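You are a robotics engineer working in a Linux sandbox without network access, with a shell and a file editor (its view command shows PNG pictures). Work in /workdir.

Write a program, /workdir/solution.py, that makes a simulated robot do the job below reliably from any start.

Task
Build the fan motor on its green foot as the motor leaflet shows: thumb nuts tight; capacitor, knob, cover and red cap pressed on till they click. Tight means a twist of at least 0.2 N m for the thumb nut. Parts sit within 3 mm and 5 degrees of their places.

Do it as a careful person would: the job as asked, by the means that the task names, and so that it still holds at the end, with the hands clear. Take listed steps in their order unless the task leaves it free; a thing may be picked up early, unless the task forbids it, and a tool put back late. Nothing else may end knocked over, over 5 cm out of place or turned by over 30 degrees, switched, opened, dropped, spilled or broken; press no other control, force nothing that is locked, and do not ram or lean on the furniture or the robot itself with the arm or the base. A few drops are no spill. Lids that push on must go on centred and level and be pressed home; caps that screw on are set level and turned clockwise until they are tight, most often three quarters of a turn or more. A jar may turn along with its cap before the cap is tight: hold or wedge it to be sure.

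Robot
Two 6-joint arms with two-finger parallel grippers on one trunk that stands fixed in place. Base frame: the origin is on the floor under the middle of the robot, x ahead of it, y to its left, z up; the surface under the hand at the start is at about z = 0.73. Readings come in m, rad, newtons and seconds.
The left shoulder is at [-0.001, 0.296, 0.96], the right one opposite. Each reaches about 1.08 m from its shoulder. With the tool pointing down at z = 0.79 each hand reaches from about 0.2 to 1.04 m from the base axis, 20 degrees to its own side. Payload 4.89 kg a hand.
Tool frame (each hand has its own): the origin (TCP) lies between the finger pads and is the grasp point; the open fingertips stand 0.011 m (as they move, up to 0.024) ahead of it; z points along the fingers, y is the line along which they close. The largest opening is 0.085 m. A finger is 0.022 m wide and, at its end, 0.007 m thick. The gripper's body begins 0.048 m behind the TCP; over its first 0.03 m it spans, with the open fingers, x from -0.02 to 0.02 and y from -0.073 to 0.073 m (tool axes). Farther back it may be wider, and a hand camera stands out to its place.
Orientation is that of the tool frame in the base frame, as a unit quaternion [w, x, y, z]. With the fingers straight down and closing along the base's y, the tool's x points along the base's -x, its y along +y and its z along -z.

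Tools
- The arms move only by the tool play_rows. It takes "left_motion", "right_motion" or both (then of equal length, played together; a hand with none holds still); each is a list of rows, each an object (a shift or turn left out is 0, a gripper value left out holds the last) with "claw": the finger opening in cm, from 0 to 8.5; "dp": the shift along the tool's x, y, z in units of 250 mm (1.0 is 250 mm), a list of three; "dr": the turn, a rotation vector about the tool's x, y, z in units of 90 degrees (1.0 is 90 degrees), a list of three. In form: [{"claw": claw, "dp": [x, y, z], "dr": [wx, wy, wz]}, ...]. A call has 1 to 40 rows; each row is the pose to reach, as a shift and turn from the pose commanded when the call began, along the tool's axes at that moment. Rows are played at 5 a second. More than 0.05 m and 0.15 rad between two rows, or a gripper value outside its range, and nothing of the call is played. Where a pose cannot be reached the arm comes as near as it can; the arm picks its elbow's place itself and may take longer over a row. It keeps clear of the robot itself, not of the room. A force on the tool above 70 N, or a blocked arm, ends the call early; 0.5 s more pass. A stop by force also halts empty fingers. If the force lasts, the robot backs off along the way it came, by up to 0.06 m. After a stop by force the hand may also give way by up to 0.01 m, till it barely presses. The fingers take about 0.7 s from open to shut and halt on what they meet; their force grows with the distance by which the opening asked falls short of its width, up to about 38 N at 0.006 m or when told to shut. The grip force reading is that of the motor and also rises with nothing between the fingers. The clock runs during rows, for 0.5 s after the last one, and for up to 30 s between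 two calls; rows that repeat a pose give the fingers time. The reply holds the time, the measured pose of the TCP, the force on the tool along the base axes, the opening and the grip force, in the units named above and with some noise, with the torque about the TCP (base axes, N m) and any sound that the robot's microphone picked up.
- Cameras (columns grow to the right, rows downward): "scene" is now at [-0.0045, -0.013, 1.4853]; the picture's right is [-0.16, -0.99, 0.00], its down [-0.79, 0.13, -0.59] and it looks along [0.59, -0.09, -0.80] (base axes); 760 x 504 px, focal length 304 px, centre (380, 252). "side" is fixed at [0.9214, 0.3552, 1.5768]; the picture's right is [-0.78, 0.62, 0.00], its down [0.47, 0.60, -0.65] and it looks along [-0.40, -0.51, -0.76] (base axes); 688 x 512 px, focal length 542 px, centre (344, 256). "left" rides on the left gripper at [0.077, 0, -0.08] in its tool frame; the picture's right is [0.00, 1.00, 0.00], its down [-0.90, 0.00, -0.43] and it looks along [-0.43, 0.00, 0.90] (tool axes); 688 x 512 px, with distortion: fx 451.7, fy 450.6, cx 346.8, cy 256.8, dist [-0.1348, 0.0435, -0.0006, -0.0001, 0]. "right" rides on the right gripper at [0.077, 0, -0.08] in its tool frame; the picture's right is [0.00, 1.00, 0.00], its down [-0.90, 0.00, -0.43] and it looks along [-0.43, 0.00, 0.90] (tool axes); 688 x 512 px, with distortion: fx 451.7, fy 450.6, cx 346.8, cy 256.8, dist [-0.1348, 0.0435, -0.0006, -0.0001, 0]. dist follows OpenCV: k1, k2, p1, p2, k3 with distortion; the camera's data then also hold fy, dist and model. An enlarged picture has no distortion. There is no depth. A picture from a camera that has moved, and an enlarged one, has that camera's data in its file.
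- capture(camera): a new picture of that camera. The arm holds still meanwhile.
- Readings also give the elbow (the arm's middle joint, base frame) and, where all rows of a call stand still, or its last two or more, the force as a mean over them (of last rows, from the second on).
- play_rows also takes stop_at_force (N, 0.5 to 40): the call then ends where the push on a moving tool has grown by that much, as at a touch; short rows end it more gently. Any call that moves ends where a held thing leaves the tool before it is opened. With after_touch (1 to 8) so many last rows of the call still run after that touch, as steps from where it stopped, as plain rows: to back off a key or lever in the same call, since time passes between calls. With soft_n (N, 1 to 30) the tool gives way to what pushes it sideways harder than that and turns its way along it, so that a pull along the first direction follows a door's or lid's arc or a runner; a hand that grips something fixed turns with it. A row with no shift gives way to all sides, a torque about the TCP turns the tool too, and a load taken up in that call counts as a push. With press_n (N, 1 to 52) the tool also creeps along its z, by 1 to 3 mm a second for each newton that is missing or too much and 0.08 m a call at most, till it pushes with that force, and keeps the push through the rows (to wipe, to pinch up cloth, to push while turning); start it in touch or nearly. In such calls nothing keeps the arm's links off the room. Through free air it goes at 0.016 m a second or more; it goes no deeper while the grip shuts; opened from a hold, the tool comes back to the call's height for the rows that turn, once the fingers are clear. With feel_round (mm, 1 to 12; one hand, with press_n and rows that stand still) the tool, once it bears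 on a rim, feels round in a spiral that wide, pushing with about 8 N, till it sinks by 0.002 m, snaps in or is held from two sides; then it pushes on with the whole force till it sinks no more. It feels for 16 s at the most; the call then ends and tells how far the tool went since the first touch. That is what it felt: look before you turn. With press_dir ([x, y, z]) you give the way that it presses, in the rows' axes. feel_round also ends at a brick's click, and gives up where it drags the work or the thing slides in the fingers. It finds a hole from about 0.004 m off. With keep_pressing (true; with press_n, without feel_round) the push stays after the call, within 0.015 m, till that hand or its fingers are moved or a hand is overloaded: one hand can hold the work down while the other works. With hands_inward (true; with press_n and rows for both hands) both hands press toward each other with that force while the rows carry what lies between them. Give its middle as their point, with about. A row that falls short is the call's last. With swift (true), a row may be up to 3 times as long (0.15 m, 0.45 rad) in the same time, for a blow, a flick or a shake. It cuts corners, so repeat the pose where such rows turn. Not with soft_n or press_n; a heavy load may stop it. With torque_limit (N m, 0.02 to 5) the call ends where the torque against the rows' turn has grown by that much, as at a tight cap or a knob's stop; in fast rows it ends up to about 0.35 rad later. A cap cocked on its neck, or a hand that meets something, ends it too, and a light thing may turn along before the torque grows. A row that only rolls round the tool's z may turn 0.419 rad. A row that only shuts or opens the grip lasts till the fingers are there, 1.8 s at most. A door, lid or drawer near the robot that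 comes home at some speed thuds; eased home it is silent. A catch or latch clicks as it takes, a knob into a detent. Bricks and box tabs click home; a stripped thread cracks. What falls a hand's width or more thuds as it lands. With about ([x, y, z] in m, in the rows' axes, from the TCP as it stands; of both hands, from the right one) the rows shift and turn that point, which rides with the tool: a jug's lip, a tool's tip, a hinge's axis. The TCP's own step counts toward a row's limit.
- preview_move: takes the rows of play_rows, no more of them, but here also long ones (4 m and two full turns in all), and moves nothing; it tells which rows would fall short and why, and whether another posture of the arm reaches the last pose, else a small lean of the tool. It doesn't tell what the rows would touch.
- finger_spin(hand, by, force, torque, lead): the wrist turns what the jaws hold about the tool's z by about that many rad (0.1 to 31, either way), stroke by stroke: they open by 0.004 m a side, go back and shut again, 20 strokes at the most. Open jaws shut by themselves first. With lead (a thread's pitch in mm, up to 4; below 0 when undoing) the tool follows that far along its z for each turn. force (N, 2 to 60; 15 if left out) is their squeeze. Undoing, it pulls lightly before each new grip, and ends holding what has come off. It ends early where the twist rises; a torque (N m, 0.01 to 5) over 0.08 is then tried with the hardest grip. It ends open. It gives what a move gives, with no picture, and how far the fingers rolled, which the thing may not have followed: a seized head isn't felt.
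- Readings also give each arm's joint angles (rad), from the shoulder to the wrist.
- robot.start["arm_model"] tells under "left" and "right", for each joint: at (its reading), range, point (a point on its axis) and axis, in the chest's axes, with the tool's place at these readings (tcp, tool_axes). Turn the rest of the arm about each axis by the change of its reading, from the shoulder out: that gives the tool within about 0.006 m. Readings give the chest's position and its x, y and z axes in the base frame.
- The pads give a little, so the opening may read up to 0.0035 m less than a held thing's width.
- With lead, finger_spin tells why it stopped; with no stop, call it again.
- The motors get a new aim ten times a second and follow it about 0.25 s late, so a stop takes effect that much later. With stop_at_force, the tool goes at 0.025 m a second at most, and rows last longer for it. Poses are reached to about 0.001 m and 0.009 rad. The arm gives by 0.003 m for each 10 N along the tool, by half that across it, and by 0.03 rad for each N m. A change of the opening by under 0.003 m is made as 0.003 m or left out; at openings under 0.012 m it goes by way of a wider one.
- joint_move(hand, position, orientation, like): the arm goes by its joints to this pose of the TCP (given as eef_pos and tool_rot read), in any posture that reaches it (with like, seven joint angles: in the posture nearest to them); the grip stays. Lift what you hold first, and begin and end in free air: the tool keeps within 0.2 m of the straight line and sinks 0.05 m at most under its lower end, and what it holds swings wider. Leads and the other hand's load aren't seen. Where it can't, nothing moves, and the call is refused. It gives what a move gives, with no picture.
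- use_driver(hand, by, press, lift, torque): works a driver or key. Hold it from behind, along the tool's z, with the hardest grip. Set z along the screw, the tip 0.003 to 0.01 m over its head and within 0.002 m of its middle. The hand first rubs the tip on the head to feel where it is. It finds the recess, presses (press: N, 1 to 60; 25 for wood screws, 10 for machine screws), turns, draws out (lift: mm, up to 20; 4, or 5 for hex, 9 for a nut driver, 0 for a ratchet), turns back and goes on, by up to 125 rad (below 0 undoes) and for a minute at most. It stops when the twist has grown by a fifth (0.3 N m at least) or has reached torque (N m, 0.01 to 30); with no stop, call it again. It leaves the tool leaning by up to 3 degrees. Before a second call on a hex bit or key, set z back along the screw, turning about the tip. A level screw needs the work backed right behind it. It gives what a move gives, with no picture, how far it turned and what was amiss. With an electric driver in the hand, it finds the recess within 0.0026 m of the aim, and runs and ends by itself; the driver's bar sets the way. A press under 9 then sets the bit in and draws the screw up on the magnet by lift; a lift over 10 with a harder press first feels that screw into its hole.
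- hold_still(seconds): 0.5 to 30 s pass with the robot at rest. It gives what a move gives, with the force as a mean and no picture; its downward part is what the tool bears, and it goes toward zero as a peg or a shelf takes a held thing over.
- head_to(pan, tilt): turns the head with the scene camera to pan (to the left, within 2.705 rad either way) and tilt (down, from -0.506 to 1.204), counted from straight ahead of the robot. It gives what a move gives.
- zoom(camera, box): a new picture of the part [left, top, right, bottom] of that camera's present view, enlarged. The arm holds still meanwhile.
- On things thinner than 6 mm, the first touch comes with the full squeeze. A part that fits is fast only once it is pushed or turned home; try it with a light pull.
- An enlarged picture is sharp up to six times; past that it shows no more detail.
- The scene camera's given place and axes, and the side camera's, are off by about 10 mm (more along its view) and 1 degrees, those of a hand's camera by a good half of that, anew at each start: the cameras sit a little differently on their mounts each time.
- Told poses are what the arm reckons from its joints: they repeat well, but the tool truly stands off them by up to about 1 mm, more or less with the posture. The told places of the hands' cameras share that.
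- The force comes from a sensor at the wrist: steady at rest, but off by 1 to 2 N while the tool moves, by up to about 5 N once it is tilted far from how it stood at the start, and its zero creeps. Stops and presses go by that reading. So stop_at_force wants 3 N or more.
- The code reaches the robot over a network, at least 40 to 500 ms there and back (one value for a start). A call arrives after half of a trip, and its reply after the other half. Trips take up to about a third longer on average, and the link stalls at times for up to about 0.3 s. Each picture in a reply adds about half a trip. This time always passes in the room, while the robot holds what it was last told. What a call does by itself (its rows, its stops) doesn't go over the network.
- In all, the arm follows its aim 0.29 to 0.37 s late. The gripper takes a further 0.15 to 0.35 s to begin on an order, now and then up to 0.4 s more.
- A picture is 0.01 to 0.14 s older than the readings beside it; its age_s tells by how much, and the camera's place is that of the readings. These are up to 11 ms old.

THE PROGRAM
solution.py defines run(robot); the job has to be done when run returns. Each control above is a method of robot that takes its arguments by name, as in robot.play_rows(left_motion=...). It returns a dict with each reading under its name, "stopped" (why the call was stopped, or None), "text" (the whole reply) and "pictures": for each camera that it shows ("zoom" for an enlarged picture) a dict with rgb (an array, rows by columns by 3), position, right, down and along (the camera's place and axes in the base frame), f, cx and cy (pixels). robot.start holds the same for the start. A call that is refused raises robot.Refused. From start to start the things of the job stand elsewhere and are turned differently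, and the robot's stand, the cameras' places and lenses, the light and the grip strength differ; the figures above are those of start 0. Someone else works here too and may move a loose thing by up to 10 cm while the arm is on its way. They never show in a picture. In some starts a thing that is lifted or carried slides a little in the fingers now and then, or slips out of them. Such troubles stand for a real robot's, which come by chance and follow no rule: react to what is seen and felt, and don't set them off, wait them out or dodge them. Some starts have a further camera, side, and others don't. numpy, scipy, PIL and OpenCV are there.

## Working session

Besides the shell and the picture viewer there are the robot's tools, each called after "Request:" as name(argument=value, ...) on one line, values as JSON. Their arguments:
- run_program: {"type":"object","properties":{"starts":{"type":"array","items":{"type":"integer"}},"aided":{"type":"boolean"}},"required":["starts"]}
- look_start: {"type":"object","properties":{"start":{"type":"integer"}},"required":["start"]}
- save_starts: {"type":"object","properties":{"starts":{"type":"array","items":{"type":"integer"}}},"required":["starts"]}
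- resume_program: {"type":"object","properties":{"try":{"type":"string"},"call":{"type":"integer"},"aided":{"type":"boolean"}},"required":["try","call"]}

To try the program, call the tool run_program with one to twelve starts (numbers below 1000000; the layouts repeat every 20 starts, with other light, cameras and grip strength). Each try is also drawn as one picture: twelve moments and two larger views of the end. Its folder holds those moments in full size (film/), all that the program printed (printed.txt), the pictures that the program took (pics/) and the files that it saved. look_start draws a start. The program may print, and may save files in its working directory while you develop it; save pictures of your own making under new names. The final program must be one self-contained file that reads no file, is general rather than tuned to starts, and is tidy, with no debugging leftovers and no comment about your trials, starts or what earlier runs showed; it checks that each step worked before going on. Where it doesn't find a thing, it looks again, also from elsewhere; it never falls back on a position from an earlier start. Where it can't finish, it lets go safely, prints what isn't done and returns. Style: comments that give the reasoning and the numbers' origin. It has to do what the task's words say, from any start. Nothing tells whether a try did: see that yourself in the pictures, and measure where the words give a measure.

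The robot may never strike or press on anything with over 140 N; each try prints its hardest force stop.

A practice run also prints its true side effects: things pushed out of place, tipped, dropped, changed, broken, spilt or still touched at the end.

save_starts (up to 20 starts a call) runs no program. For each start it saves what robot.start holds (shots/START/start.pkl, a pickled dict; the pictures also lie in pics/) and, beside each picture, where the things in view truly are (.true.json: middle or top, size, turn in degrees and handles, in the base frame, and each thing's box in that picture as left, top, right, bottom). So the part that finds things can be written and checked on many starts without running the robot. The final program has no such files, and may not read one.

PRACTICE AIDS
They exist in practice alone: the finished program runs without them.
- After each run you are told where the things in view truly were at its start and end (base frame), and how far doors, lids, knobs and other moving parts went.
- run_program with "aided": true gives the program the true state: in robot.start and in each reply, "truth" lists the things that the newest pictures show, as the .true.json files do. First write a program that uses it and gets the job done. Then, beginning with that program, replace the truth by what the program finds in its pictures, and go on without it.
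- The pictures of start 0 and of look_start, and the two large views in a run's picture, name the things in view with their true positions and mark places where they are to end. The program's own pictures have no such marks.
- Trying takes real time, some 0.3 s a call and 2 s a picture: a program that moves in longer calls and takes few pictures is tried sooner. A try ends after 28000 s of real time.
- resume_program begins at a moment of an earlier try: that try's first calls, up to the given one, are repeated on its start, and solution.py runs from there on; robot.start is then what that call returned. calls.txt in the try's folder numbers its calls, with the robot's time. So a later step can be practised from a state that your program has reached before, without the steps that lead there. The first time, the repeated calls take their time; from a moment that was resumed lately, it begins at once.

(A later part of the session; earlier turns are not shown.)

```bash
cd /workdir && cat src/50_arm.py src/70_hands.py
```

```text
# ---------------------------------------------------------------------------------------------
# The hands and arms
# ---------------------------------------------------------------------------------------------

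DOWN = np.diag([-1., 1, -1])
CAMERA = Pose((77, 0, -80), np.column_stack([Y, vec(-.9026, 0, -.4305), vec(-.4305, 0, .9026)]))


def fingertip(opening):
    """How far the tips are ahead of the TCP: the fingers swing on links of 57.15 mm."""
    return math.sqrt(57.15 ** 2 - (opening / 2 - 5.4) ** 2) - 32.45


@functools.lru_cache(None)
def hand_shape(opening, body=True):
    """The fingers in the tool's frame at an opening in whole mm; with body, also palm, camera and wrist."""
    shape, tip, pad = Shape(), fingertip(opening), opening / 2
    for side in (-1, 1):
        shape.solid(Pose((0, side * (pad + 3.4), tip - 19)), (11, 3.4, 19))
        shape.solid(Pose((0, side * (pad + 10), tip - 24)), (11, 3.4, 18.6))
        # The joints of the linkage: two on the finger, the knuckle, and one on the body.
        inner, outer = vec(0, pad + 7.8, tip - 44.7), vec(0, pad + 25.7, tip - 51.2)
        knuckle = vec(0, 62 - .1 * (85 - opening) * (1 - opening / 42), -92 + .3 * (85 - opening))
        for a, b, wide in ((inner, outer, 14), (outer, knuckle, 14), (inner, vec(0, 12.7, -76.6), 19.5)):
            a, b = a * [1, side, 1], b * [1, side, 1]
            shape.solid(Pose((a + b) / 2, rot(shortest_turn(Z, unit(a - b)))), (wide, 6, norm(a - b) / 2 + 4))
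    if not body:
        return shape
    shape.solid(Pose((0, 0, -55)), (20, 22, 7)).solid(Pose((0, 0, -77)), (20, 50, 15))
    shape.solid(Pose((-45, 0, -100)), (12, 18, 20)).solid(Pose((62, 0, -106)), (25, 10, 12))
    shape.solid(CAMERA @ Pose((0, 0, -17)), (22, 17, 16))
    return shape.tube(39, -190, -84, top=None, bottom=None).tube(55, -320, -190, top=None, bottom=None)


@functools.lru_cache(None)
def hand_skin(opening):
    return hand_shape(opening).skin(20)


def pad_faces():
    """The grey sides of the wide open pads, which the hand's camera always has in view."""
    shape = Shape(1.)
    for side in (-1, 1):
        corners = vec((10.8, 44.2, 7.3), (10.8, 49.3, 7.3), (10.8, 49.3, -26.9), (10.8, 44.2, -26.9)) * [1, side, 1]
        for a, b in zip(corners, np.roll(corners, 1, 0)):
            shape.line(a, b, X, X)
    return shape


PADS = pad_faces()


def told_camera(shot):
    u, _, vt = np.linalg.svd(np.column_stack([shot['right'], shot['down'], shot['along']]))
    return Pose(1000 * np.asarray(shot['position']), u @ vt)


def lean_and_yaw(R):
    """Splits a tool's orientation into a lean from straight down and a turn about the vertical."""
    lean = shortest_turn(Z, -R[:, 2])
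    return lean, Pose(R=R @ DOWN).yaw


class Arm:
    """One arm with its gripper and camera.

    aim is the commanded pose and pose the measured one. Both are shifted by bias, which makes
    the two arms agree on where the foot is. mount is the error of the camera's told place.
    load is the part in the fingers, hold the way it was taken, and held its pose in the tool's frame.
    """

    def __init__(self, robot, side):
        self.robot, self.side, self.sign = robot, side, 1 if side == 'left' else -1
        self.base, self.rest = vec(60, 420 * self.sign, 960), Pose((420, 520 * self.sign, 1150), DOWN)
        self.bias, self.mount, self.wood = np.zeros(3), Pose(), None
        self.load, self.hold, self.held, self.clicks = None, None, None, 0
        self.read(robot.start)
        self.aim = self.pose
        shot = robot.start['pictures'][side]
        self.lens, self.focal = self.pose.inv() @ told_camera(shot), shot['f']

    def read(self, reply):
        w, x, y, z = reply[self.side + '_tool_rot']
        self.pose = Pose(1000 * vec(*reply[self.side + '_eef_pos']) + self.bias,
                         Rotation.from_quat([x, y, z, w]).as_matrix())
        self.force = vec(*reply[self.side + '_wrist_force'])
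        self.torque = vec(*reply[self.side + '_torque'])
        self.opening = min(1000 * reply[self.side + '_grip_width'], 85)
        self.stopped, self.text = reply.get('stopped'), reply.get('text', '')
        self.clicks += any(line.startswith('heard') and ('snap' in line or 'click' in line)
                           for line in self.text.splitlines())

    def has_load(self):
        """The pads give by up to 3.5 mm; fingers that stand narrower or wider have lost their hold."""
        return self.hold.width - 6 < self.opening < self.hold.width + 3

    def wrist(self, tool):
        """The middles of the wrist's two joints and the forearm's end, with sizes from the arm's model."""
        last = tool.p - 242 * tool.axis
        out = (last - self.base) * [1, 1, 0]
        # The wrist stands 134 mm beside the upright plane in which the arm bends.
        side = heading(math.atan2(out[1], out[0]) + self.sign * math.asin(134 / max(norm(out), 134)) + PI / 2)
        middle = last - 100 * unit(np.cross(tool.axis, side))
        return np.array([last, middle, middle + 127 * self.sign * side])

    def twist(self, tool):
        """The last joint's angle, which can't pass 3.05 rad either way."""
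        last, middle, _ = self.wrist(tool)
        x, y, _ = (last - middle) @ tool.R
        return math.atan2(-y, -x)

    def strain(self, tool):
        """How awkward a pose is for the arm; infinite where it is too far, too near or too twisted."""
        last, _, end = self.wrist(tool)
        stretch, twist = norm(end - self.base), self.twist(tool)
        # Upper arm and forearm are 817 mm together; within 275 mm the hand meets the shoulder.
        if stretch > 808 or norm((last - self.base)[:2]) < 275 or abs(twist) > 2.85:
            return math.inf
        return .05 * twist ** 2 + (max(abs(stretch - 520) - 130, 0) / 200) ** 2

    def path(self, start, goal, stride=45., swing=.13):
        """Poses along a straight line, turning the way that keeps the last joint in its range."""
        (lean0, yaw0), (lean1, yaw1) = lean_and_yaw(start.R), lean_and_yaw(goal.R)
        turn = self.twist(goal) - self.twist(start)
        turn += wrap(yaw1 - yaw0 - turn)
        n = math.ceil(max(norm(goal.p - start.p) / stride, math.hypot(norm(lean1 - lean0), turn) / swing, 1))
        return [Pose(start.p + t * (goal.p - start.p),
                     rot(lean0 + t * (lean1 - lean0)) @ rot(Z * (yaw0 + t * turn)) @ DOWN)
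                for t in np.arange(1, n + 1) / n]

    def route(self, goals, **pace):
        return [pose for a, b in zip([self.aim, *goals], goals) for pose in self.path(a, b, **pace)]

    def rows(self, poses):
        rows, last = [], vec(0, 0, 0)
        for step in (self.aim.inv() @ pose for pose in poses):
            # Past half a turn, a turn goes on the way that it was going.
            turn = rotvec(step.R)
            last = min((turn, turn - 2 * PI * unit(turn)), key=lambda either: norm(either - last))
            rows.append({'dp': (step.p / 250).tolist(), 'dr': (last / (PI / 2)).tolist()})
        return rows

    def reaches(self, goals):
        rows = self.rows(self.route(goals[:-2:1 + len(goals) // 20] + goals[-2:], stride=400., swing=1.))
        return 'fall short' not in self.robot.preview_move(**{self.side + '_motion': rows})['text']

    def play(self, poses, opening=None, **options):
        """Plays the poses, in as many calls as they need; False if it was stopped or fell short."""
        while poses:
            # A row's turn counts from the call's start, so a call stays under half a turn.
            part = list(itertools.takewhile(lambda pose: norm(rotvec(self.aim.R.T @ pose.R)) < 2.9, poses[:40]))
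            poses, rows = poses[len(part):], self.rows(part)
            if opening is not None:
                rows = [{**row, 'claw': float(np.clip(opening, 0, 85)) / 10} for row in rows]
            self.read(self.robot.play_rows(**{self.side + '_motion': rows}, **options))
            if 'out of reach' in self.text or 'now the measured' in self.text:
                self.aim = self.pose
                return False
            if self.stopped:
                # The commanded pose stays on the rows' line, as far along as the tool got.
                way = [self.aim, *(pose for a, b in zip([self.aim, *part], part) for pose in self.path(a, b, .2, .003))]
                self.aim = min(way, key=lambda pose: norm(pose.p - self.pose.p) + 30 * norm(pose.R - self.pose.R))
                return False
            self.aim = part[-1]
        return True

    def move(self, *goals, opening=None, rest=1, stride=45., swing=.13, **options):
        poses = self.route(goals, stride=stride, swing=swing)
        return self.play(poses + poses[-1:] * rest, opening, **options)

    def toward(self, goal):
        """The aim that makes the measured pose come to goal, if its error stays as it is."""
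        return Pose(self.aim.p + goal.p - self.pose.p, goal.R @ self.pose.R.T @ self.aim.R)

    def feel(self, goal, force=6.):
        """Moves slowly to a pose; False if the hand met something on the way."""
        return self.move(self.toward(goal), stop_at_force=force)

    def roll(self, angle, sink=0., rest=0, **options):
        """Turns the hand clockwise, seen from behind, while it sinks along its fingers."""
        n = math.ceil(abs(angle) / .4 + 1e-6)
        poses = [self.aim.spun(t * angle).backed(-t * sink) for t in np.arange(1, n + 1) / n]
        return self.play(poses + poses[-1:] * rest, **options)

    def grip(self, opening):
        self.play([self.aim] * 2, opening)

    def look(self, at=None, radius=None):
        """A picture; enlarged to a ball about a point, if one is given."""
        size = vec(688, 512)
        low, high = 0 * size, size
        if at is not None:
            local = (self.pose @ self.lens @ self.mount).inv()(at)
            depth = max(local[2], 30)
            slope = local[:2] / depth
            half = np.clip(self.focal * radius / depth / size[1], 1 / 12, .5) * size
            # The box is given in the raw picture, which has barrel distortion.
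            middle = np.clip(size / 2 + self.focal * slope * (1 - .12 * min(slope @ slope, 1)), half, size - half)
            low, high = middle - half, middle + half
        shot = self.robot.zoom(camera=self.side, box=[int(v) for v in (*low, *high)])['pictures']['zoom']
        view = View(shot['rgb'], None, shot['f'], (shot['cx'] - .5, shot['cy'] - .5), arm=self)
        view.told, view.opening = told_camera(shot), self.opening
        self.place(view)
        self.pose = view.tool
        return view

    def place(self, view):
        """Sets a view's camera and the fingers in it, by what is now known of the arm's errors."""
        told = view.told.shifted(self.bias)
        view.camera, view.tool = told @ self.mount, told @ self.lens.inv()
        view.blockers = [(hand_shape(round(view.opening), False), view.tool)]
# ---------------------------------------------------------------------------------------------
# Moving about over the bench
# ---------------------------------------------------------------------------------------------

class Stop(Exception):
    """The job can't be finished."""


class Setback(Stop):
    """An attempt went wrong in a way that another attempt may mend."""


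class Hands:
    """Both arms. One works while the other rests high up at its side."""

    WRIST = 60 * vec((0, 0, -1), (.8, 0, -.6), (-.8, 0, -.6), (0, .8, -.6), (0, -.8, -.6))

    def __init__(self, robot):
        self.robot, self.bench = robot, Bench()
        self.arms = [Arm(robot, 'left'), Arm(robot, 'right')]

    def use(self, arm):
        for other in self.arms:
            if other is not arm:
                self.park(other)

    def park(self, arm):
        if norm(arm.aim.p - arm.rest.p) > 30:
            self.travel(arm, arm.rest)

    def body(self, arm, tool, opening):
        """Points on the hand, its load and the underside of the wrist."""
        points = [tool(hand_skin(round(opening))), (arm.wrist(tool)[:, None] + self.WRIST).reshape(-1, 3)]
        return np.vstack(points + ([(tool @ arm.held)(arm.load.kind.skin[::5])] if arm.load else []))

    def way(self, arm, goal, opening):
        """Poses that lead through free air to the goal or to above it; None if the arm can't go there."""
        rise = self.bench.skyline()
        # Where the straight way passes too near the shoulder, the way leads by the arm's own side of the table.
        for goals in ([goal], [Pose((520, 200 * arm.sign, 1020), DOWN), goal]):
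            line = [arm.aim, *arm.route(goals, stride=32.)]
            own = vec(*(tool.p[2] for tool in line))
            safe = own + 15 + [max(rise(self.body(arm, tool, width)) for width in {opening, arm.opening})
                               for tool in line]
            if np.any(safe > own + 1):
                # The hand climbs and sinks at about 45 degrees, and doesn't dip between two obstacles.
                index = np.arange(len(line))
                heights = np.max(safe - 30 * abs(index[:, None] - index), 1)
                heights = np.minimum(np.maximum.accumulate(heights), np.maximum.accumulate(heights[::-1])[::-1])
                goals = [tool.shifted(Z * max(lift, 0)) for tool, lift in zip(line, heights - own)]
                # The repeated pose keeps the lagging arm from cutting the first corner.
                goals = [goals[0], *goals, goal.shifted(Z * max(safe[-1] - own[-1], 0))]
            if arm.reaches([*goals, goal]):
                return goals
        return None

    def travel(self, arm, goal, opening=None):
        """Takes the hand to a pose: fast where it is clear of everything, and the rest by feel."""
        goals = self.way(arm, goal, arm.opening if opening is None else opening)
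        if not goals:
            raise Setback(f'the {arm.side} arm has no way to where it is needed')
        arrived = arm.move(*goals, opening=opening, rest=2)
        self.check_load(arm)
        if arrived and goals[-1].p[2] > goal.p[2] + 1:
            arrived = arm.feel(goal)
            self.check_load(arm)
        if not arrived and norm(arm.pose.p - goal.p) > 4:
            arm.move(arm.aim.shifted(Z * 20), stride=10.)
            raise Setback(f'the {arm.side} arm was stopped on its way')

    def check_load(self, arm):
        if arm.load and not arm.has_load():
            raise Setback(f'the {arm.load.kind.name} is not in the fingers')

    def views_round(self, at, radius):
        """Pictures of a ball from up to four sides, from as near as the surroundings allow."""
        views, rise = [], self.bench.skyline()
        for arm in sorted(self.arms, key=lambda arm: norm(arm.base - at) + 120 * (arm.aim.p[2] > 1100)):
            self.use(arm)
            ahead = arm.twist(Pose(at, DOWN))
            for twist in np.sign(arm.twist(arm.aim) + 1e-6) * vec(2.35, .8, -.8, -2.35):
                turned = [rot(Z * (twist - ahead + by)) @ DOWN for by in (0, -.4, .4)]
                tools = [Pose(at - R @ CAMERA(Z * (max(220, 2 * radius) + extra)), R)
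                         for extra in (0, 70, 140, 220) for R in turned]
                for tool in tools:
                    if arm.strain(tool) < math.inf and rise(self.body(arm, tool, 85)) < -15 and self.way(arm, tool, 85):
                        self.travel(arm, tool, 85)
                        views.append(arm.look(at, radius))
                        break
            if len(views) >= 3:
                break
        dump_views(views, 'round')  # DEV
        return views
```

```bash
cd /workdir && ls runs/021_start7 | head -30; cat dev/harness.py; head -c 1500 runs/021_start7/log.txt
```

```text
calls.txt
dbg
dbgv
film
film.png
log.txt
pics
printed.txt
solution.py
state_0.json
state_0.pkl
views
# ---- development harness ----
import pickle, time, os, json, traceback
np.set_printoptions(precision=2, suppress=True, linewidth=200)
LOG = open('log.txt', 'w')
T0 = time.time()
def log(*a): print(*a, file=LOG, flush=True)
def pz(P): return f'{P.p} lean {np.degrees(shortest_turn(Z, P.axis if P.axis[2] > -.3 else -P.axis))[:2]} yaw {math.degrees(P.yaw if P.axis[2] > -.3 else lean_and_yaw(P.R)[1]):.1f}'
class Proxy:
    def __init__(s, robot, n=0): s.robot = robot; s.start = robot.start; s.Refused = robot.Refused; s.n = n; s.t = 0
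    def __getattr__(s, name):
        def call(**kw):
            t = time.time(); s.n += 1
            if t - T0 > OPT.get('cap', 4500): raise RuntimeError('dev cap')
            r = getattr(s.robot, name)(**kw)
            s.t = r.get('time_s', s.t)
            opts = {k: v for k, v in kw.items() if not k.endswith('_motion')}
            line = f'#{s.n} [{time.time()-T0:.0f}s +{time.time()-t:.1f}] {name} {opts if name not in ("zoom",) else kw["camera"]}'
            for h in ('left', 'right'):
                if (h + '_motion' in kw or kw.get('hand') == h) and h + '_eef_pos' in r:
                    m = kw.get(h + '_motion', [{}])
                    line += f' {h[0].upper()} n={len(m)} claw={m[-1].get("claw", -1):.2f} t={r["time_s"]} p={np.array(r[h+"_eef_pos"])*1000} f={r[h+"_wrist_force"]} tq={r[h+"_torque"]} w={r[h+"_grip_width"]*1000:.1f} g={r[h+"_grasp_force"]}'
            if name not in ('zoom', 'capture'):
                extra = [l for l in r['text'].split('\n') if l and not l.startswith(('left_', 'right_', 'time_s', 'chest', 'head', 'left joints', 'right joints'))]
                if name == 'preview_move' and 'fall short' not in r['text']: extra = ['ok']
                if extra: line += '\n       ' + ' | '.join(extra)[:420]
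            if name != 'preview_move' or 'fall short' in r['text']: log(line)
            return r
        return call
NDBG = [0]
def dbg(name, view, items, blockers=()):
    im = view.rgb.copy(); cols = [(0,255,0),(255,0,255),(0,255,255),(255,0,0),(0,0,255)]
    for k, (sh, po) in enumerate(items):
        for u, v in view.edges(sh, po, blockers)[1]: cv2.circle(im, (int(round(u*8)), int(round(v*8))), 6, cols[k % 5], -1, cv2.LINE_AA, 3)
    NDBG[0] += 1
    cv2.putText(im, f'{NDBG[0]} {name}', (5, 20), 0, .6, (255, 255, 255), 2)
    os.makedirs('dbg', exist_ok=True); cv2.imwrite(f'dbg/{NDBG[0]:03d}_{name.replace(" ", "_")}.jpg', im[..., ::-1])
    def nm(sh): return [(nm(a), plain(b)) for a, b in sh.parts] if isinstance(sh, Assembly) else 'FOOT' if sh is FOOT else next(k.name for k in KINDS_BY_NAME.values() if k.shape is sh)
    if not name.startswith('examine'):
        os.makedirs('dbgv', exist_ok=True); v = view
        pickle.dump(dict(png=cv2.imencode('.png', v.rgb)[1], camera=plain(v.camera), tool=plain(v.tool), opening=v.opening, f=v.f, centre=v.centre, wood=v.arm.wood,
                         items=[(nm(a), plain(b)) for a, b in items], blockers=[(nm(a), plain(b)) for a, b in blockers]), open(f'dbgv/{NDBG[0]:03d}_{name.replace(" ", "_")}.pkl', 'wb'))
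KINDS_BY_NAME = {k.name: k for k in globals().values() if isinstance(k, Kind)}
def plain(P): return (P.p, P.R)
OPT = json.load(open('/workdir/dev/opt.json'))
def save_state(job, tag):
    b = job.bench
    st = dict(n=job.robot.n, foot=plain(b.foot), clutter=b.clutter.astype(np.float32), sites=b.sites, used=b.used,
              things=[(t.kind.name, plain(t.pose), t.built, t.examined) for t in b.things],
              steps=[b.things.index(s.thing) if s.thing else None for s in STEPS],
              arms=[(plain(a.mount), plain(a.aim), a.bias, a.wood, a.lens.p, a.lens.R, a.focal) for a in job.arms])
    json.dump(dict(t=job.robot.t, p=job.arms[0].pose.p.tolist()), open(f'state_{tag}.json', 'w'))
def load_state(job, path):
    st = pickle.load(open(path, 'rb')); b = job.bench; job.robot.n = st['n']
    b.foot = Pose(*st['foot']); b.clutter = st['clutter'].astype(float); b.things = []; b.sites = st['sites']; b.used = st['used']
    for name, P, built, ex in st['things']:
        t = Thing(KINDS_BY_NAME[name], Pose(*P)); t.built = built; t.examined = ex; b.things.append(t)
    for s, i in zip(STEPS, st['steps']): s.thing = None if i is None else b.things[i]
    for a, (m, aim, bias, wood, lp, lR, f) in zip(job.arms, st['arms']):
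        a.mount = Pose(*m); a.aim = Pose(*aim); a.bias = bias; a.wood = wood; a.lens = Pose(lp, lR); a.focal = f; a.pose = a.pose.shifted(bias)
def dev_job(robot):
    proxy = Proxy(robot)
    if robot.start['time_s'] > 1:
        proxy.start = dict(robot.start); proxy.start['pictures'] = pickle.load(open('/workdir/shots/0/start.pkl', 'rb'))['pictures']
    job = Job(proxy)
    if robot.start['time_s'] > 1: load_state(job, '/workdir/runs/' + OPT['resume'])
    return job
NDUMP = [0]
def dump_views(views, name):
    NDUMP[0] += 1; os.makedirs('views', exist_ok=True); log(f'dump {NDUMP[0]} {name}')
    pickle.dump([dict(png=cv2.imencode('.png', v.rgb)[1], camera=plain(v.camera), tool=plain(v.tool), opening=v.opening, f=v.f, centre=v.centre, wood=v.arm.wood) for v in views], open(f'views/{NDUMP[0]}_{name}.pkl', 'wb'))
def log_plan(what, thing, plan):
    h = plan.take.hold; lean = math.degrees(math.atan2(-h.pose.axis[0], -h.pose.axis[2]))
    log(f'PLAN {what} {thing.kind.name} {plan.arm.side} lean {lean:.0f} width {h.width:.1f} cost {h.cost:.2f} tip {h.pose(Z * fingertip(h.width))[2]:.1f} crowd {plan.take.crowding:.2f} {plan.put.crowding:.2f}\n    take', pz(plan.take.tool), '\n    put', pz(plan.put.tool))
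#1 [3s +2.7] play_rows {} L n=14 claw=8.50 t=3.7 p=[ 419.7  519.3 1149.9] f=[-0.3, -0.2, -0.3] tq=[0.03, -0.05, 0.01] w=85.3 g=0.0
#2 [5s +1.8] play_rows {} R n=7 claw=8.50 t=6.0 p=[ 420.1 -520.1 1150.1] f=[0.5, 0.3, 0.4] tq=[-0.03, 0.08, 0.01] w=85.3 g=0.0
#3 [7s +2.1] play_rows {} R n=5 claw=8.50 t=7.9 p=[ 481.9 -490.3 1254.6] f=[0.1, 0.1, 0.2] tq=[-0.03, 0.0, 0.0] w=85.3 g=0.0
#4 [8s +1.8] zoom right
#5 [10s +1.6] play_rows {} R n=6 claw=8.50 t=10.4 p=[ 551.3 -325.1 1254.8] f=[-0.5, -0.1, 0.4] tq=[0.03, -0.08, 0.02] w=85.3 g=0.0
#6 [11s +1.1] zoom right
#7 [13s +1.7] play_rows {} R n=6 claw=8.50 t=12.8 p=[ 491.9 -165.3 1254.8] f=[-0.2, -0.1, -0.5] tq=[0.01, -0.04, 0.01] w=85.3 g=0.0
#8 [14s +1.4] zoom right
#10 [17s +2.3] play_rows {} R n=11 claw=-1.00 t=16.6 p=[ 420.1 -520.5 1150.6] f=[0.2, 0.3, -0.1] tq=[-0.03, 0.04, 0.02] w=85.3 g=0.1
#11 [19s +1.9] play_rows {} L n=8 claw=8.50 t=19.1 p=[ 481.5  329.6 1254.5] f=[-0.1, 0.5, -0.2] tq=[-0.08, -0.02, 0.02] w=85.3 g=0.1
#12 [20s +1.6] zoom left
#13 [22s +1.7] play_rows {} L n=6 claw=8.50 t=21.6 p=[ 551.1  164.8 1254.9] f=[-0.2, 0.3, 0.1] tq=[-0.03, -0.03, 0.0] w=85.3 g=0.0
#14 [23s +1.3] zoom left
#15 [25s +1.9] play_rows {} L n=6 claw=8.50 t=24.1 p=[ 491.4    4.7 1254.4] f=[-0.7, 0.0, -0.2] tq=[-0.01, -0.08, 0.01] w=85.3 g=0.1
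#16 [27s +1.7] zoom left
#17 [31s +3.8] play_rows {} L n=19 claw=-1.00 t=29.4 p=[ 563.8   12.9 1046.7] f=[-0.7, -0.2, 0.2] tq=[0.01, -0.12, 0.05] w=85.3 g=0.0
#18 [32s +1.4] zoom left
#19 [34s +2.0] p
```

```bash
cd /workdir && cat src/74_finder.py src/82_job.py src/86_build.py
```

```text
# ---------------------------------------------------------------------------------------------
# Finding the foot and the parts
# ---------------------------------------------------------------------------------------------

class Finder(Hands):
    def shoot(self, arm, eye, at):
        """A picture from high above all things; if the arm falls short, it shows nearly as much."""
        R = DOWN @ rot(Y * (.445 - math.atan2(at[0] - eye[0], eye[2] - at[2])))
        arm.move(Pose(eye - R @ CAMERA.p, R), rest=2, opening=85)
        return arm.look()

    def rise(self, arm):
        """Brings an arm up to the height of the overviews, with the other one out of its way."""
        self.use(arm)
        if arm.aim.p[2] < 1050:
            self.park(arm)

    def overviews(self, arm, forward=0.):
        self.rise(arm)
        return [self.shoot(arm, vec(x + forward, y * arm.sign - 80, 1330), vec(x + 330, y * arm.sign - 80, TABLE))
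                for x, y in ((400, 410), (470, 245), (410, 85))]

    def close_views(self, arm, plate):
        """The foot with the hand turned four ways, which tells the camera's error from the foot's place."""
        views, at = [], plate.p + Z * 45
        for yaw in (-2.2, -1., 1., 2.2):
            R = rot(Z * yaw) @ DOWN
            arm.move(Pose(at - R @ CAMERA(Z * 390), R), rest=2)
            views.append(arm.look(at, 115))
        return views

    def sweep(self, arm, plate):
        """Pictures of this arm's side of the table, staggered so that edges of all directions shift between them."""
        self.rise(arm)
        views = []
        for i, y in enumerate((90, 240) if arm.sign > 0 else (-70, -220, -370)):
            for j in (0, 1, 2)[::(-1) ** i]:
                at = plate.p + (160 * j - 110 + 35 * (-1) ** i * arm.sign, y + 25 * (-1) ** j, 0)
                eye = vec(np.clip(at[0] - 40, 290 + 35 * (i % 2), 720 - 35 * (i % 2)), at[1], 1150)
                views.append(self.shoot(arm, eye, at))
        return views

    def adjust(self, arm, views, plate):
        """Sets the camera's mount from views of the foot; gives the foot's pose, or None if they don't agree."""
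        views = [view for view in views if view.inside(view.project(plate.p)[0], 60)]
        best = 0., None, None
        guesses = [vec(0, 0, 0), *(9 * sign * axis for axis in (Z, X, Y) for sign in (1, -1))]
        for guess, yaw in itertools.product(guesses, (0, PI)):
            foot, mount = calibrate(views, plate.spun(yaw) @ PLATE_MIDDLE.inv(), Pose(guess),
                                    (18, 14, 12, 10, 8, 6, 5, 4, 3, 3, 2, 2, 1.5, 1, .7, .5, .5))
            quality = support(FOOT, foot, views)
            views[-1].camera = views[-1].told @ mount
            pads = support(PADS, views[-1].tool, views[-1:], reach=.3)
            log(f'adjust {arm.side} {len(views)} {guess} {yaw:.1f} foot {quality:.2f} pads {pads:.2f}', pz(foot), mount.p, np.degrees(rotvec(mount.R)))  # DEV
            best = max(best, (quality + .2 * pads, foot, mount), key=first)
            if quality > .48 and pads > .7:
                break
        for view in views:
            view.shed()
        if best[0] < .45:
            return None
        arm.mount = best[2]
        return best[1]

    def get_bearings(self):
        """Finds the foot, and by it the errors of both hand cameras; gives the pictures of the table."""
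        for arm in self.arms:
            arm.move(Pose((*arm.aim.p[:2], 1100), DOWN), arm.rest, opening=85)
        for forward in (0, 120, -80):
            views = [view for arm in self.arms[::-1] for view in self.overviews(arm, forward)]
            plate, feet = find_foot(views), []
            for arm in self.arms if plate else []:
                self.rise(arm)
                close = self.close_views(arm, plate)
                views += self.sweep(arm, plate)
                feet.append(self.adjust(arm, close + [view for view in views if view.arm is arm], plate))
            if feet and all(feet):
                break
        else:
            raise Setback('the green foot was not found')
        self.bench.foot = upright((*(feet[0].p + feet[1].p)[:2] / 2, TABLE), feet[0].yaw)
        table = self.bench.foot(np.mgrid[-200:200:5., -450:250:5., 0:1].reshape(3, -1).T)
        for arm, foot in zip(self.arms, feet):
            arm.bias = self.bench.foot.p - foot.p
            arm.aim, arm.pose = arm.aim.shifted(arm.bias), arm.pose.shifted(arm.bias)
            own = [view for view in views if view.arm is arm]
            for view in own:
                arm.place(view)
            arm.wood = np.median(np.vstack([colours_at(view, table) for view in own]), 0)
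        return views

    def find_foot_again(self):
        """Finds the foot afresh, with what is built on it."""
        bench, assembly = self.bench, self.bench.assembly()
        views = self.views_round(bench.foot.p + Z * 40, 220)
        plate = find_foot(views) if views else None
        starts = [bench.foot] + [plate.spun(yaw) @ PLATE_MIDDLE.inv() for yaw in (0, PI) if plate]
        prior = stiffness((30, 30, .5), (1e-4, 1e-4, .3))
        fits = [fit(assembly, start, views, prior, (12, 8, 6, 4, 3, 2, 1.5, 1, .7), every=2) for start in starts]
        bench.move_foot(max([bench.foot, *fits], key=lambda foot: support(assembly, foot, views)))

    def take_stock(self, wanted, views=None):
        """Maps the whole table afresh and enters all the wanted parts that it can find."""
        bench = self.bench
        plate = bench.foot @ PLATE_MIDDLE
        views = views or [view for arm in self.arms for view in self.overviews(arm) + self.sweep(arm, plate)]
        dump_views(views, 'survey')  # DEV
        survey = Survey(views, bench.foot.p + (-300, -630, 0), bench.foot.p + (450, 400, 70), TABLE + 300)
        bench.things = [thing for thing in bench.things if thing.built]
        bench.map_clutter(survey)
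        missing = bench.identify(survey, wanted)
        log('stock: missing', [k.name for k in missing], *(f'\n    {t.kind.name} {t.merit:.2f} {pz(t.pose)}' for t in bench.things if not t.built))  # DEV
        for kind in missing:
            self.pick_out(kind, survey, 7)

    def pick_out(self, kind, survey, visits):
        """Goes to the places where a survey hints at a part, and enters it if close pictures show it."""
        return next(filter(None, (self.examine(kind, at) for at in survey.suspects(kind, self.bench)[:visits])), None)

    def examine(self, kind, at):
        """Looks from all sides for a part near a point, in any attitude; enters and gives it, or None."""
        bench, reach = self.bench, 1.5 * kind.radius + 9
        views = self.views_round(at, reach)
        if len(views) < 2:
            return None
        survey = Survey(views, at - reach, at + reach, step=float(np.clip(kind.radius / 15, 1, 2)))
        merit, pose = survey.best_fit(kind, bench)
        log('examine', kind.name, len(views), at, [(round(float(max(e, -99))), round(float(m), 2), str(P(kind.middle)), round(math.degrees(P.tilt))) for e, m, P in sorted(survey.found, key=first, reverse=True)[:3]])  # DEV
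        if pose: [dbg(f'examine {kind.name} {merit:.2f}', view, [(kind.shape, pose)], bench.blockers(at)) for view in views]  # DEV
        if merit < .65:
            return None
        thing = bench.add(kind, at_rest(kind, pose))
        thing.examined = True
        return thing

    def search(self, kind, near):
        """Looks for a part that isn't where it was: it may have rolled, or been moved by up to 100 mm."""
        bench = self.bench
        thing = self.examine(kind, near)
        if not thing:
            at, reach = vec(*near[:2], TABLE + 10), 125 + kind.radius
            views = self.views_round(at, reach)
            if len(views) > 2:
                survey = Survey(views, at - reach, at + reach)
                bench.map_clutter(survey)
                thing = self.pick_out(kind, survey, 4)
        return thing
# ---------------------------------------------------------------------------------------------
# Taking parts up and setting them down
# ---------------------------------------------------------------------------------------------

class Handler(Planner):
    def look_again(self, thing):
        """Replaces what is known of a loose part by what new pictures show; None if it isn't found nearby."""
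        if thing in self.bench.things:
            self.bench.things.remove(thing)
        found = self.search(thing.kind, thing.middle)
        if found and norm(found.middle - thing.middle) < 4:
            found.failures, found.snags = thing.failures, thing.snags
        return found

    def sight_part(self, arm, thing):
        """The pose of a part as the hand sees it from just above; None if it doesn't lie as was thought."""
        kind, blockers = thing.kind, self.bench.blockers(thing.middle, thing)
        views = [arm.look(thing.middle, kind.radius + 8)]
        prior = stiffness((3, 3, .2), (.003, .003, .1 if kind.period or thing.pose.tilt > .1 else 1e-4))
        starts = [thing.pose] + [thing.pose @ kind.flip] * (not kind.plain and not thing.examined)
        fits = [fit(kind.shape, start, views, prior, (3, 2, 1.5, 1, .7, .5), blockers, pivot=kind.middle)
                for start in starts]
        seen = max(fits, key=lambda pose: evidence(kind, pose, views, blockers))
        merit = merit_of(kind, seen, views, blockers, .6)
        log(f'hover: merit {merit:.2f} colour {colour_match(kind, seen, views):.2f} flip', [round(evidence(kind, pose, views, blockers)) for pose in fits], 'moved', seen.p - thing.pose.p, pz(seen))  # DEV
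        dbg(f'hover {kind.name} {merit:.2f}', views[0], [(kind.shape, seen)], blockers)  # DEV
        same = seen is fits[0] and norm(seen(kind.middle) - thing.middle) < 4
        return seen if same and merit > (.45 if thing.examined else .7) else None

    def pick_up(self, thing, plan):
        """Looks at the part from just above, takes it and lifts it."""
        arm, kind, hold, tool = plan.arm, thing.kind, plan.take.hold, plan.take.tool
        self.use(arm)
        back = (thing.pose(kind.skin)[:, 2].max() + 25 - tool(Z * fingertip(hold.wide))[2]) / -tool.axis[2]
        thing.failures.append(tool.R)
        self.travel(arm, tool.backed(back), hold.wide)
        seen = self.sight_part(arm, thing)
        if not seen:
            thing.failures.pop()
            self.look_again(thing)
            raise Setback(f'the {kind.name} was not as it had been seen')
        thing.pose, tool = seen, seen.spun(hold.spin) @ hold.pose
        arm.move(arm.toward(tool.backed(back - 15)))
        if not arm.feel(tool) and norm(arm.pose.p - tool.p) > 2:
            log('blocked', arm.pose.p - tool.p)  # DEV
            thing.snags.append(arm.pose)
            arm.move(arm.aim.backed(back), stride=15.)
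            self.look_again(thing)
            raise Setback(f'the fingers met something on their way to the {kind.name}')
        log('at grasp: err', arm.pose.p - tool.p)  # DEV
        arm.grip(0)
        # Shutting, the fingers centre the part.
        held = arm.pose.inv() @ seen
        arm.load, arm.hold, arm.held = thing, hold, held.shifted(-Y * held(seen.inv()(tool.p))[1])
        self.bench.things.remove(thing)
        self.check_load(arm)
        # The heaviest part weighs 5 N; what holds on much harder is not to be torn off.
        free = arm.move(arm.aim.shifted(Z * 8), rest=0, stop_at_force=12.)
        self.check_load(arm)
        if not free:
            self.let_go(arm)
            raise Setback(f'the {kind.name} is stuck')
        arm.move(arm.aim.shifted(Z * 17), stride=10.)
        self.check_load(arm)

    def sight_load(self, arm):
        """Measures how the part lies in the fingers; False if it isn't seen there."""
        kind = arm.load.kind
        view = arm.look((arm.pose @ arm.held)(kind.middle), kind.radius + 10)
        due, axes = arm.pose @ arm.held, arm.pose.R
        grip = due.inv()(arm.pose(Z * (fingertip(arm.hold.width) - 4))) * Z
        # Mostly the part is as it was taken, or has turned onto its flats. It may also have slid or swung.
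        tight, loose = stiffness((1, .5, .4), (.008, .02, .02), axes), stiffness((3, .7, 3), (.01, .15, .15), axes)
        starts = [(due.spun(by), tight, 1.) for by in ((0, -.13, .13, -.26, .26, -.39, .39) if kind.period else (0,))]
        starts += [(due.turned(axes[:, 1] * by, due(grip)).shifted(axes[:, 2] * down), loose, .88)
                   for by, down in ((0, 0), (-.15, 0), (.15, 0), (0, 3), (0, 7))]
        found = []
        for start, prior, odds in starts:
            seen = fit(kind.shape, start, [view], prior, (3, 2, 1.5, 1, .7, .5, .4), pivot=grip, every=2)
            found.append((odds * support(kind.shape, seen, [view]) / kind.shows, seen))
        merit, seen = max(found, key=first)
        log(f'in hand: merit {merit:.2f} {np.array([m for m, _ in found])} shift', (seen(grip) - due(grip)) @ arm.pose.R, 'turn', np.degrees(rotvec(seen.R @ due.R.T)) @ arm.pose.R)  # DEV
        dbg(f'held {kind.name} {merit:.2f}', view, [(kind.shape, seen)])  # DEV
        if merit > .45:
            arm.held = arm.pose.inv() @ seen
        return merit > .45

    def let_go(self, arm):
        """Opens the fingers a little and draws them up; the part is entered where it was let go."""
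        thing = arm.load
        thing.pose, arm.load = arm.pose @ arm.held, None
        self.bench.things.append(thing)
        arm.grip(min(arm.hold.wide, arm.hold.width + 6))
        cloud, across = self.bench.cloud(), arm.aim.R[:, 1]
        top = cloud[np.linalg.norm((cloud - thing.middle)[:, :2], axis=1) < 60, 2].max()
        # The pads first slide off along their own faces.
        off = arm.aim.shifted(20 * unit(Z - across * across[2]))
        arm.move(off, off.shifted(Z * max(top + 20 - lowest(off, arm.opening), 0)), stride=15.)
        return thing

    def set_down(self, arm, pose):
        """Lowers the load till it stands on the table, or on the board if that is there."""
        self.travel(arm, pose.shifted(Z * 25) @ arm.held.inv())
        self.sight_load(arm)
        arm.move(arm.toward(pose.shifted(Z * 18) @ arm.held.inv()))
        arm.feel(pose.shifted(-Z * 8) @ arm.held.inv(), 4.)
        self.check_load(arm)
        self.bench.used.append(pose(arm.load.kind.middle))
        return self.let_go(arm)

    def stage(self, thing, plan):
        """Carries a part to a free spot and looks how it lies there."""
        self.pick_up(thing, plan)
        self.set_down(plan.arm, plan.put.frame.spun(-plan.take.hold.spin))
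        thing.failures, thing.snags = [], []
        self.look_again(thing)

    def empty(self, arm):
        """Puts a part that is still held back where it was taken, or else straight down; gives the part."""
        thing = arm.load
        if arm.has_load():
            with contextlib.suppress(Setback):
                return self.set_down(arm, thing.pose)
        if arm.has_load():
            arm.feel(arm.pose.shifted(Z * (TABLE - 8 - thing.kind.bottom(arm.pose @ arm.held))), 4.)
            return self.let_go(arm)
        # It has slipped out, and is looked for on whatever is below.
        pose, arm.load = arm.pose @ arm.held, None
        arm.grip(arm.hold.wide)
        arm.move(arm.aim.shifted(Z * 40), stride=15.)
        thing.pose = pose.shifted(Z * (self.bench.ground(pose(thing.kind.middle)) - thing.kind.bottom(pose)))
        return thing
# ---------------------------------------------------------------------------------------------
# Building
# ---------------------------------------------------------------------------------------------

class Job(Handler):
    def wanted(self):
        return [step.kind for step in STEPS if not step.thing]

    def choose(self, kind):
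        """The loose part of a kind that lies best, with its attitude made sure of."""
        if not self.bench.loose(kind):
            self.take_stock(self.wanted())
        for thing in sorted(self.bench.loose(kind),
                            key=lambda thing: norm(thing.middle - self.bench.foot.p) + 300 * len(thing.failures)):
            sure = thing.examined or thing.pose.tilt < .01 or abs(thing.pose.axis[2]) < .01
            found = thing if sure else self.look_again(thing)
            if found:
                return found
        raise Setback(f'no {kind.name} was found')

    def sight_foot(self, arm):
        """Measures where the foot is as the arm reckons in this posture."""
        bench, view, assembly = self.bench, arm.look(), self.bench.assembly()
        load = [(arm.load.kind.shape, arm.pose @ arm.held)]
        prior = stiffness((2, 2, .5), (1e-4, 1e-4, .02))
        foot = fit(assembly, bench.foot, [view], prior, (3, 2, 1.5, 1, .7, .5), load, every=2)
        quality = support(assembly, foot, [view], load)
        log(f'foot: support {quality:.2f} shift', foot.p - bench.foot.p, 'now', pz(foot))  # DEV
        dbg(f'foot {quality:.2f}', view, [(assembly, foot)], load)  # DEV
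        if quality < .2:
            self.look_again(self.empty(arm))
            self.find_foot_again()
            raise Setback('the foot was not where it had been')
        bench.move_foot(foot)

    def sight_seat(self, arm, step):
        """Measures the foot and the part's mate; gives the seat as it is entered and as it ends."""
        self.sight_foot(arm)
        bench, load = self.bench, [(arm.load.kind.shape, arm.pose @ arm.held)]
        seat = bench.foot @ step.seat
        if step.kind is NUT:
            top = seat.p + Z * step.entry
            view, blockers = arm.look(top, 30), bench.blockers(top, FOOT) + load
            foot = fit(FOOT, bench.foot, [view], stiffness((.5, .5, .05), 1e-4), (1, .7, .5, .4), blockers)
            log(f'stud: support {support(FOOT, foot, [view], blockers):.2f} moved', (foot.p - bench.foot.p) @ arm.pose.R)  # DEV
            dbg('stud', view, [(FOOT, foot)], blockers)  # DEV
            seat = foot @ step.seat
        if not step.mate:
            return seat, seat
        mate = next(thing for thing in bench.things if thing.built and thing.kind is step.mate)
        kind = mate.kind
        top = mate.pose(Z * kind.height)
        view = arm.look(top - Z * 10, 35) if kind is ROTOR else arm.look(mate.middle, kind.radius + 5)
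        # The rotor stands in its lower bearing, and may lean within the stator.
        prior, pivot = standing(kind, .6, .15, .02, .015 if kind is ROTOR else .003), Z * 14 * (kind is ROTOR)
        blockers = bench.blockers(top, mate) + load
        seen = fit(kind.shape, mate.pose, [view], prior, (2, 1.5, 1, .7, .5, .4), blockers, pivot=pivot)
        quality = support(kind.shape, seen, [view], blockers)
        log(f'mate: support {quality:.2f} top moved', seen(Z * kind.height) - top, 'off', bench.foot.inv()(seen(Z * kind.height)) - step.seat.p)  # DEV
        dbg('mate', view, [(kind.shape, seen)], blockers)  # DEV
        if quality > .25:
            mate.pose = seen
        entry = seat.shifted((mate.pose(Z * kind.height) - seat.p) * [1, 1, 0])
        return entry, seat if step.kind is SILVER else entry

    @staticmethod
    def height(arm, seat):
        """How far the load is above its seat."""
        return (arm.pose @ arm.held).p[2] - seat.p[2]

    def insert(self, arm, step, spin):
        """Lowers the load onto its seat; where it catches, it is sighted again and tried a little to the side."""
        def tool(seat, height):
            return seat.spun(spin).shifted(Z * height) @ arm.held.inv()

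        cross = [X, -X, Y, -Y]
        for offsets in ([0 * X], [0 * X] + [.8 * way for way in cross], [1.6 * way for way in cross]):
            # From 35 mm over the shaft the camera sees past the part to the shaft's top.
            self.travel(arm, tool(self.bench.foot @ step.seat, step.entry + (35 if step.mate is ROTOR else 12)))
            if not self.sight_load(arm):
                raise Setback(f'the {step.kind.name} does not lie in the fingers as it should')
            entry, seat = self.sight_seat(arm, step)
            # The silver shield goes over the shaft, which may lean, and brings it upright before it meets the studs.
            stages = [(entry, step.entry - 6), (seat, step.entry - 12)] * (seat is not entry) + [(seat, -3)]
            for offset in offsets:
                aside = rot(Z * lean_and_yaw(arm.pose.R)[1]) @ offset
                arm.move(arm.toward(tool(entry.shifted(aside), step.entry + 4)))
                for place, height in stages:
                    if not arm.feel(tool(place.shifted(aside), height)):
                        break
                self.check_load(arm)
                log(f'down {offset[:2]}: height {self.height(arm, seat):.2f} off', ((arm.pose @ arm.held).p - seat.p)[:2], 'force', arm.force)  # DEV
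                if self.height(arm, seat) < step.inside:
                    return seat
                arm.move(arm.aim.shifted(Z * (step.entry + 4 - self.height(arm, seat))), stride=15.)
        raise Setback(f'the {step.kind.name} would not go onto its seat')

    def press(self, arm, seat, force):
        """The arm gives by 0.3 mm for each N."""
        arm.feel(arm.pose.shifted(-Z * (max(self.height(arm, seat), 0) + 2 + .35 * force)), force)
        log(f'pressed {force}: height {self.height(arm, seat):.2f} clicks', arm.clicks, arm.force)  # DEV

    def click_home(self, arm, seat, clicks):
        """Pushes the load down, harder each time, till it clicks, and then the rest of the way."""
        for force in (12, 20, 28, 36, 40):
            if arm.clicks == clicks:
                self.press(arm, seat, force)
        fast = arm.clicks > clicks or self.holds_on(arm)
        if fast:
            self.press(arm, seat, 15)
        return fast

    @staticmethod
    def holds_on(arm):
        """Tries the load with a light pull, after easing off the push."""
        arm.move(arm.aim.shifted(Z * .3 * max(arm.force[2], 0)))
        return not arm.feel(arm.pose.shifted(Z * 6), 4.) and arm.has_load()

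    def grip_anew(self, arm, twist):
        """Lets go of the nut, turns the wrist's last joint to twist and grips again; gives the torque's zero."""
        arm.grip(NUT.width + 6)
        arm.roll(arm.twist(arm.aim) - twist)
        zero = arm.torque[2]
        arm.grip(0)
        self.check_load(arm)
        return zero

    def screw_down(self, arm):
        """Turns the nut in strokes of nearly a whole turn till it is tight."""
        nut = arm.pose @ arm.held
        tool = upright(nut.p + Z * (NUT.tips[0] + fingertip(NUT.width)), lean_and_yaw(arm.pose.R)[1]) @ Pose(R=DOWN)
        arm.grip(NUT.width + 6)
        arm.move(arm.toward(tool))
        arm.held = arm.pose.inv() @ nut
        # The thread's pitch is just under 1 mm, and the nut has 6.4 mm to go: seven or eight strokes.
        for stroke in range(12):
            zero = self.grip_anew(arm, 2.8)
            free = arm.roll(5.6, .85, torque_limit=.15)
            log(f'stroke {stroke} free {free} twist {arm.twist(arm.pose):.2f} height {(arm.pose @ arm.held).p[2] - TABLE - 100:.2f}', arm.force, arm.torque)  # DEV
            if not free and self.tighten(arm, zero):
                if stroke > 3:
                    return True
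                # Tight so soon, it is cocked on the thread.
                for _ in range(stroke + 2):
                    self.grip_anew(arm, -2.8)
                    arm.roll(-5.6, -.85)
                break
        if self.holds_on(arm):
            self.let_go(arm)
            raise Stop('a thumb nut is on its stud, but could not be made tight')
        return False

    @staticmethod
    def tighten(arm, zero):
        """Turns on in short steps, reading the twist at rest; it grows by 0.3 to 0.6 N m for each rad."""
        best, enough = 0., 1.12 * TIGHT
        while arm.twist(arm.aim) > -2.7 and best < 1.5 * TIGHT:
            arm.roll(min(.3 if best < .75 * TIGHT else .12, arm.twist(arm.aim) + 2.85), rest=2)
            twist = arm.torque[2] - zero
            best = max(best, twist)
            log(f'   tighten {twist:.3f} at {arm.twist(arm.pose):.2f}')  # DEV
            # Where it falls again, the fingers have slipped over the knurl and can do no more.
            if best > enough and twist < best - .025:
                break
        return best > enough

    def sits(self, thing, step, views):
        """Whether pictures show a part on its seat, within the task's 3 mm and 5 degrees."""
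        bench, kind = self.bench, thing.kind
        blockers, seat = bench.blockers(thing.middle, thing), bench.foot @ step.seat
        turn = thing.pose.yaw - seat.yaw
        seat = seat.spun(turn - wrap(turn, kind.period) if kind.period else turn)
        prior = standing(kind, 1., .7, .02, .02)
        seen = fit(kind.shape, seat, views, prior, (2, 1.5, 1, .7, .5), blockers, pivot=kind.middle)
        merit = support(kind.shape, seen, views, blockers) / kind.shows
        log(f'after: merit {merit:.2f} rel. seat', seat.inv()(seen(kind.middle)) - kind.middle, 'tilt %.1f' % math.degrees(seen.tilt))  # DEV
        [dbg(f'built {kind.name} {merit:.2f}', view, [(kind.shape, seen)], blockers) for view in views]  # DEV
        if merit < .4 or norm(seen(kind.middle) - seat(kind.middle)) > 3 or seen.tilt > math.radians(5):
            return False
        thing.pose = seat
        return True

    def build_in(self, thing, step, plan):
        arm, kind, clicks = plan.arm, thing.kind, plan.arm.clicks
        spin = plan.put.frame.yaw - (self.bench.foot @ step.seat).yaw - plan.take.hold.spin
        self.pick_up(thing, plan)
        seat = self.insert(arm, step, spin)
        if step.finish == 'screw' and not self.screw_down(arm):
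            raise Setback('the thumb nut did not take its thread')
        if step.finish == 'click' and not self.click_home(arm, seat, clicks):
            raise Setback(f'the {kind.name} did not click')
        self.let_go(arm)
        if not (self.sits(thing, step, [arm.look(thing.middle, kind.radius + 20)])
                or self.sits(thing, step, self.views_round(thing.middle, kind.radius + 16))):
            self.look_again(thing)
            raise Setback(f'the {kind.name} does not sit on its seat')
        thing.built, step.thing = True, thing

    def attempt(self, step):
        """Builds a part in, or brings it a stage nearer to that."""
        thing = self.choose(step.kind)
        plan = self.plan_building(thing, step)
        if plan:
            log_plan('build', thing, plan)  # DEV
            self.build_in(thing, step, plan)
            return
        plan = self.plan_staging(thing, step) or self.plan_freeing(thing)
        if not plan:
            thing, plan = self.plan_room(thing)
        log_plan('stage', thing, plan)  # DEV
        self.stage(thing, plan)

    def plan_room(self, thing):
        """A neighbour that hems a part in, and a way to move it aside."""
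        skin = cKDTree(thing.pose(thing.kind.skin))
        gaps = [(skin.query(other.pose(other.kind.skin))[0].min(), other) for other in self.bench.things
                if other is not thing and not other.built]
        thing.snags = []
        for gap, other in sorted(gaps, key=first):
            plan = self.plan_staging(other) if gap < 60 else None
            if plan:
                return other, plan
        self.look_again(thing)
        raise Setback(f'no way was found to take the {thing.kind.name}')

    def do(self, step):
        """Tries till the step is done; setbacks are mended, up to a number that chance alone hardly reaches."""
        setbacks = 0
        for _ in range(16):
            try:
                for arm in self.arms:
                    if arm.load:
                        self.look_again(self.empty(arm))
                self.attempt(step)
            except (Setback, self.robot.Refused) as setback:
                print(f'Setback: {setback}.')
                log('SETBACK', setback)  # DEV
                setbacks += 1
            if step.thing:
                return
            if setbacks == OPT.get('setbacks', 8): break  # DEV
            if setbacks == 8:
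                break
        raise Stop(f'the {step.kind.name} could not be built in')

    def build(self):
        if not self.bench.foot: self.take_stock(self.wanted(), self.get_bearings())  # DEV
        #FINAL self.take_stock(self.wanted(), self.get_bearings())
        for step in STEPS:
            if step.thing: continue  # DEV
            save_state(self, STEPS.index(step))  # DEV
            self.do(step)
            if STEPS.index(step) == OPT.get('last'): return  # DEV

    def leave(self):
        """Sets down what is still held, and takes the hands away."""
        for arm in self.arms:
            if arm.load:
                self.empty(arm)
            with contextlib.suppress(Setback, self.robot.Refused):
                self.park(arm)


def run(robot):
    job = Job(robot)
    job = dev_job(robot)  # DEV
    try:
        job.build()
        print('The fan motor is built.')
    except (Stop, robot.Refused) as reason:
        print(f'Stopped: {reason}. Not built in: {", ".join(kind.name for kind in job.wanted())}.')
    except Exception: log(traceback.format_exc()); print(traceback.format_exc()[-500:]); return  # DEV
    job.leave()
```

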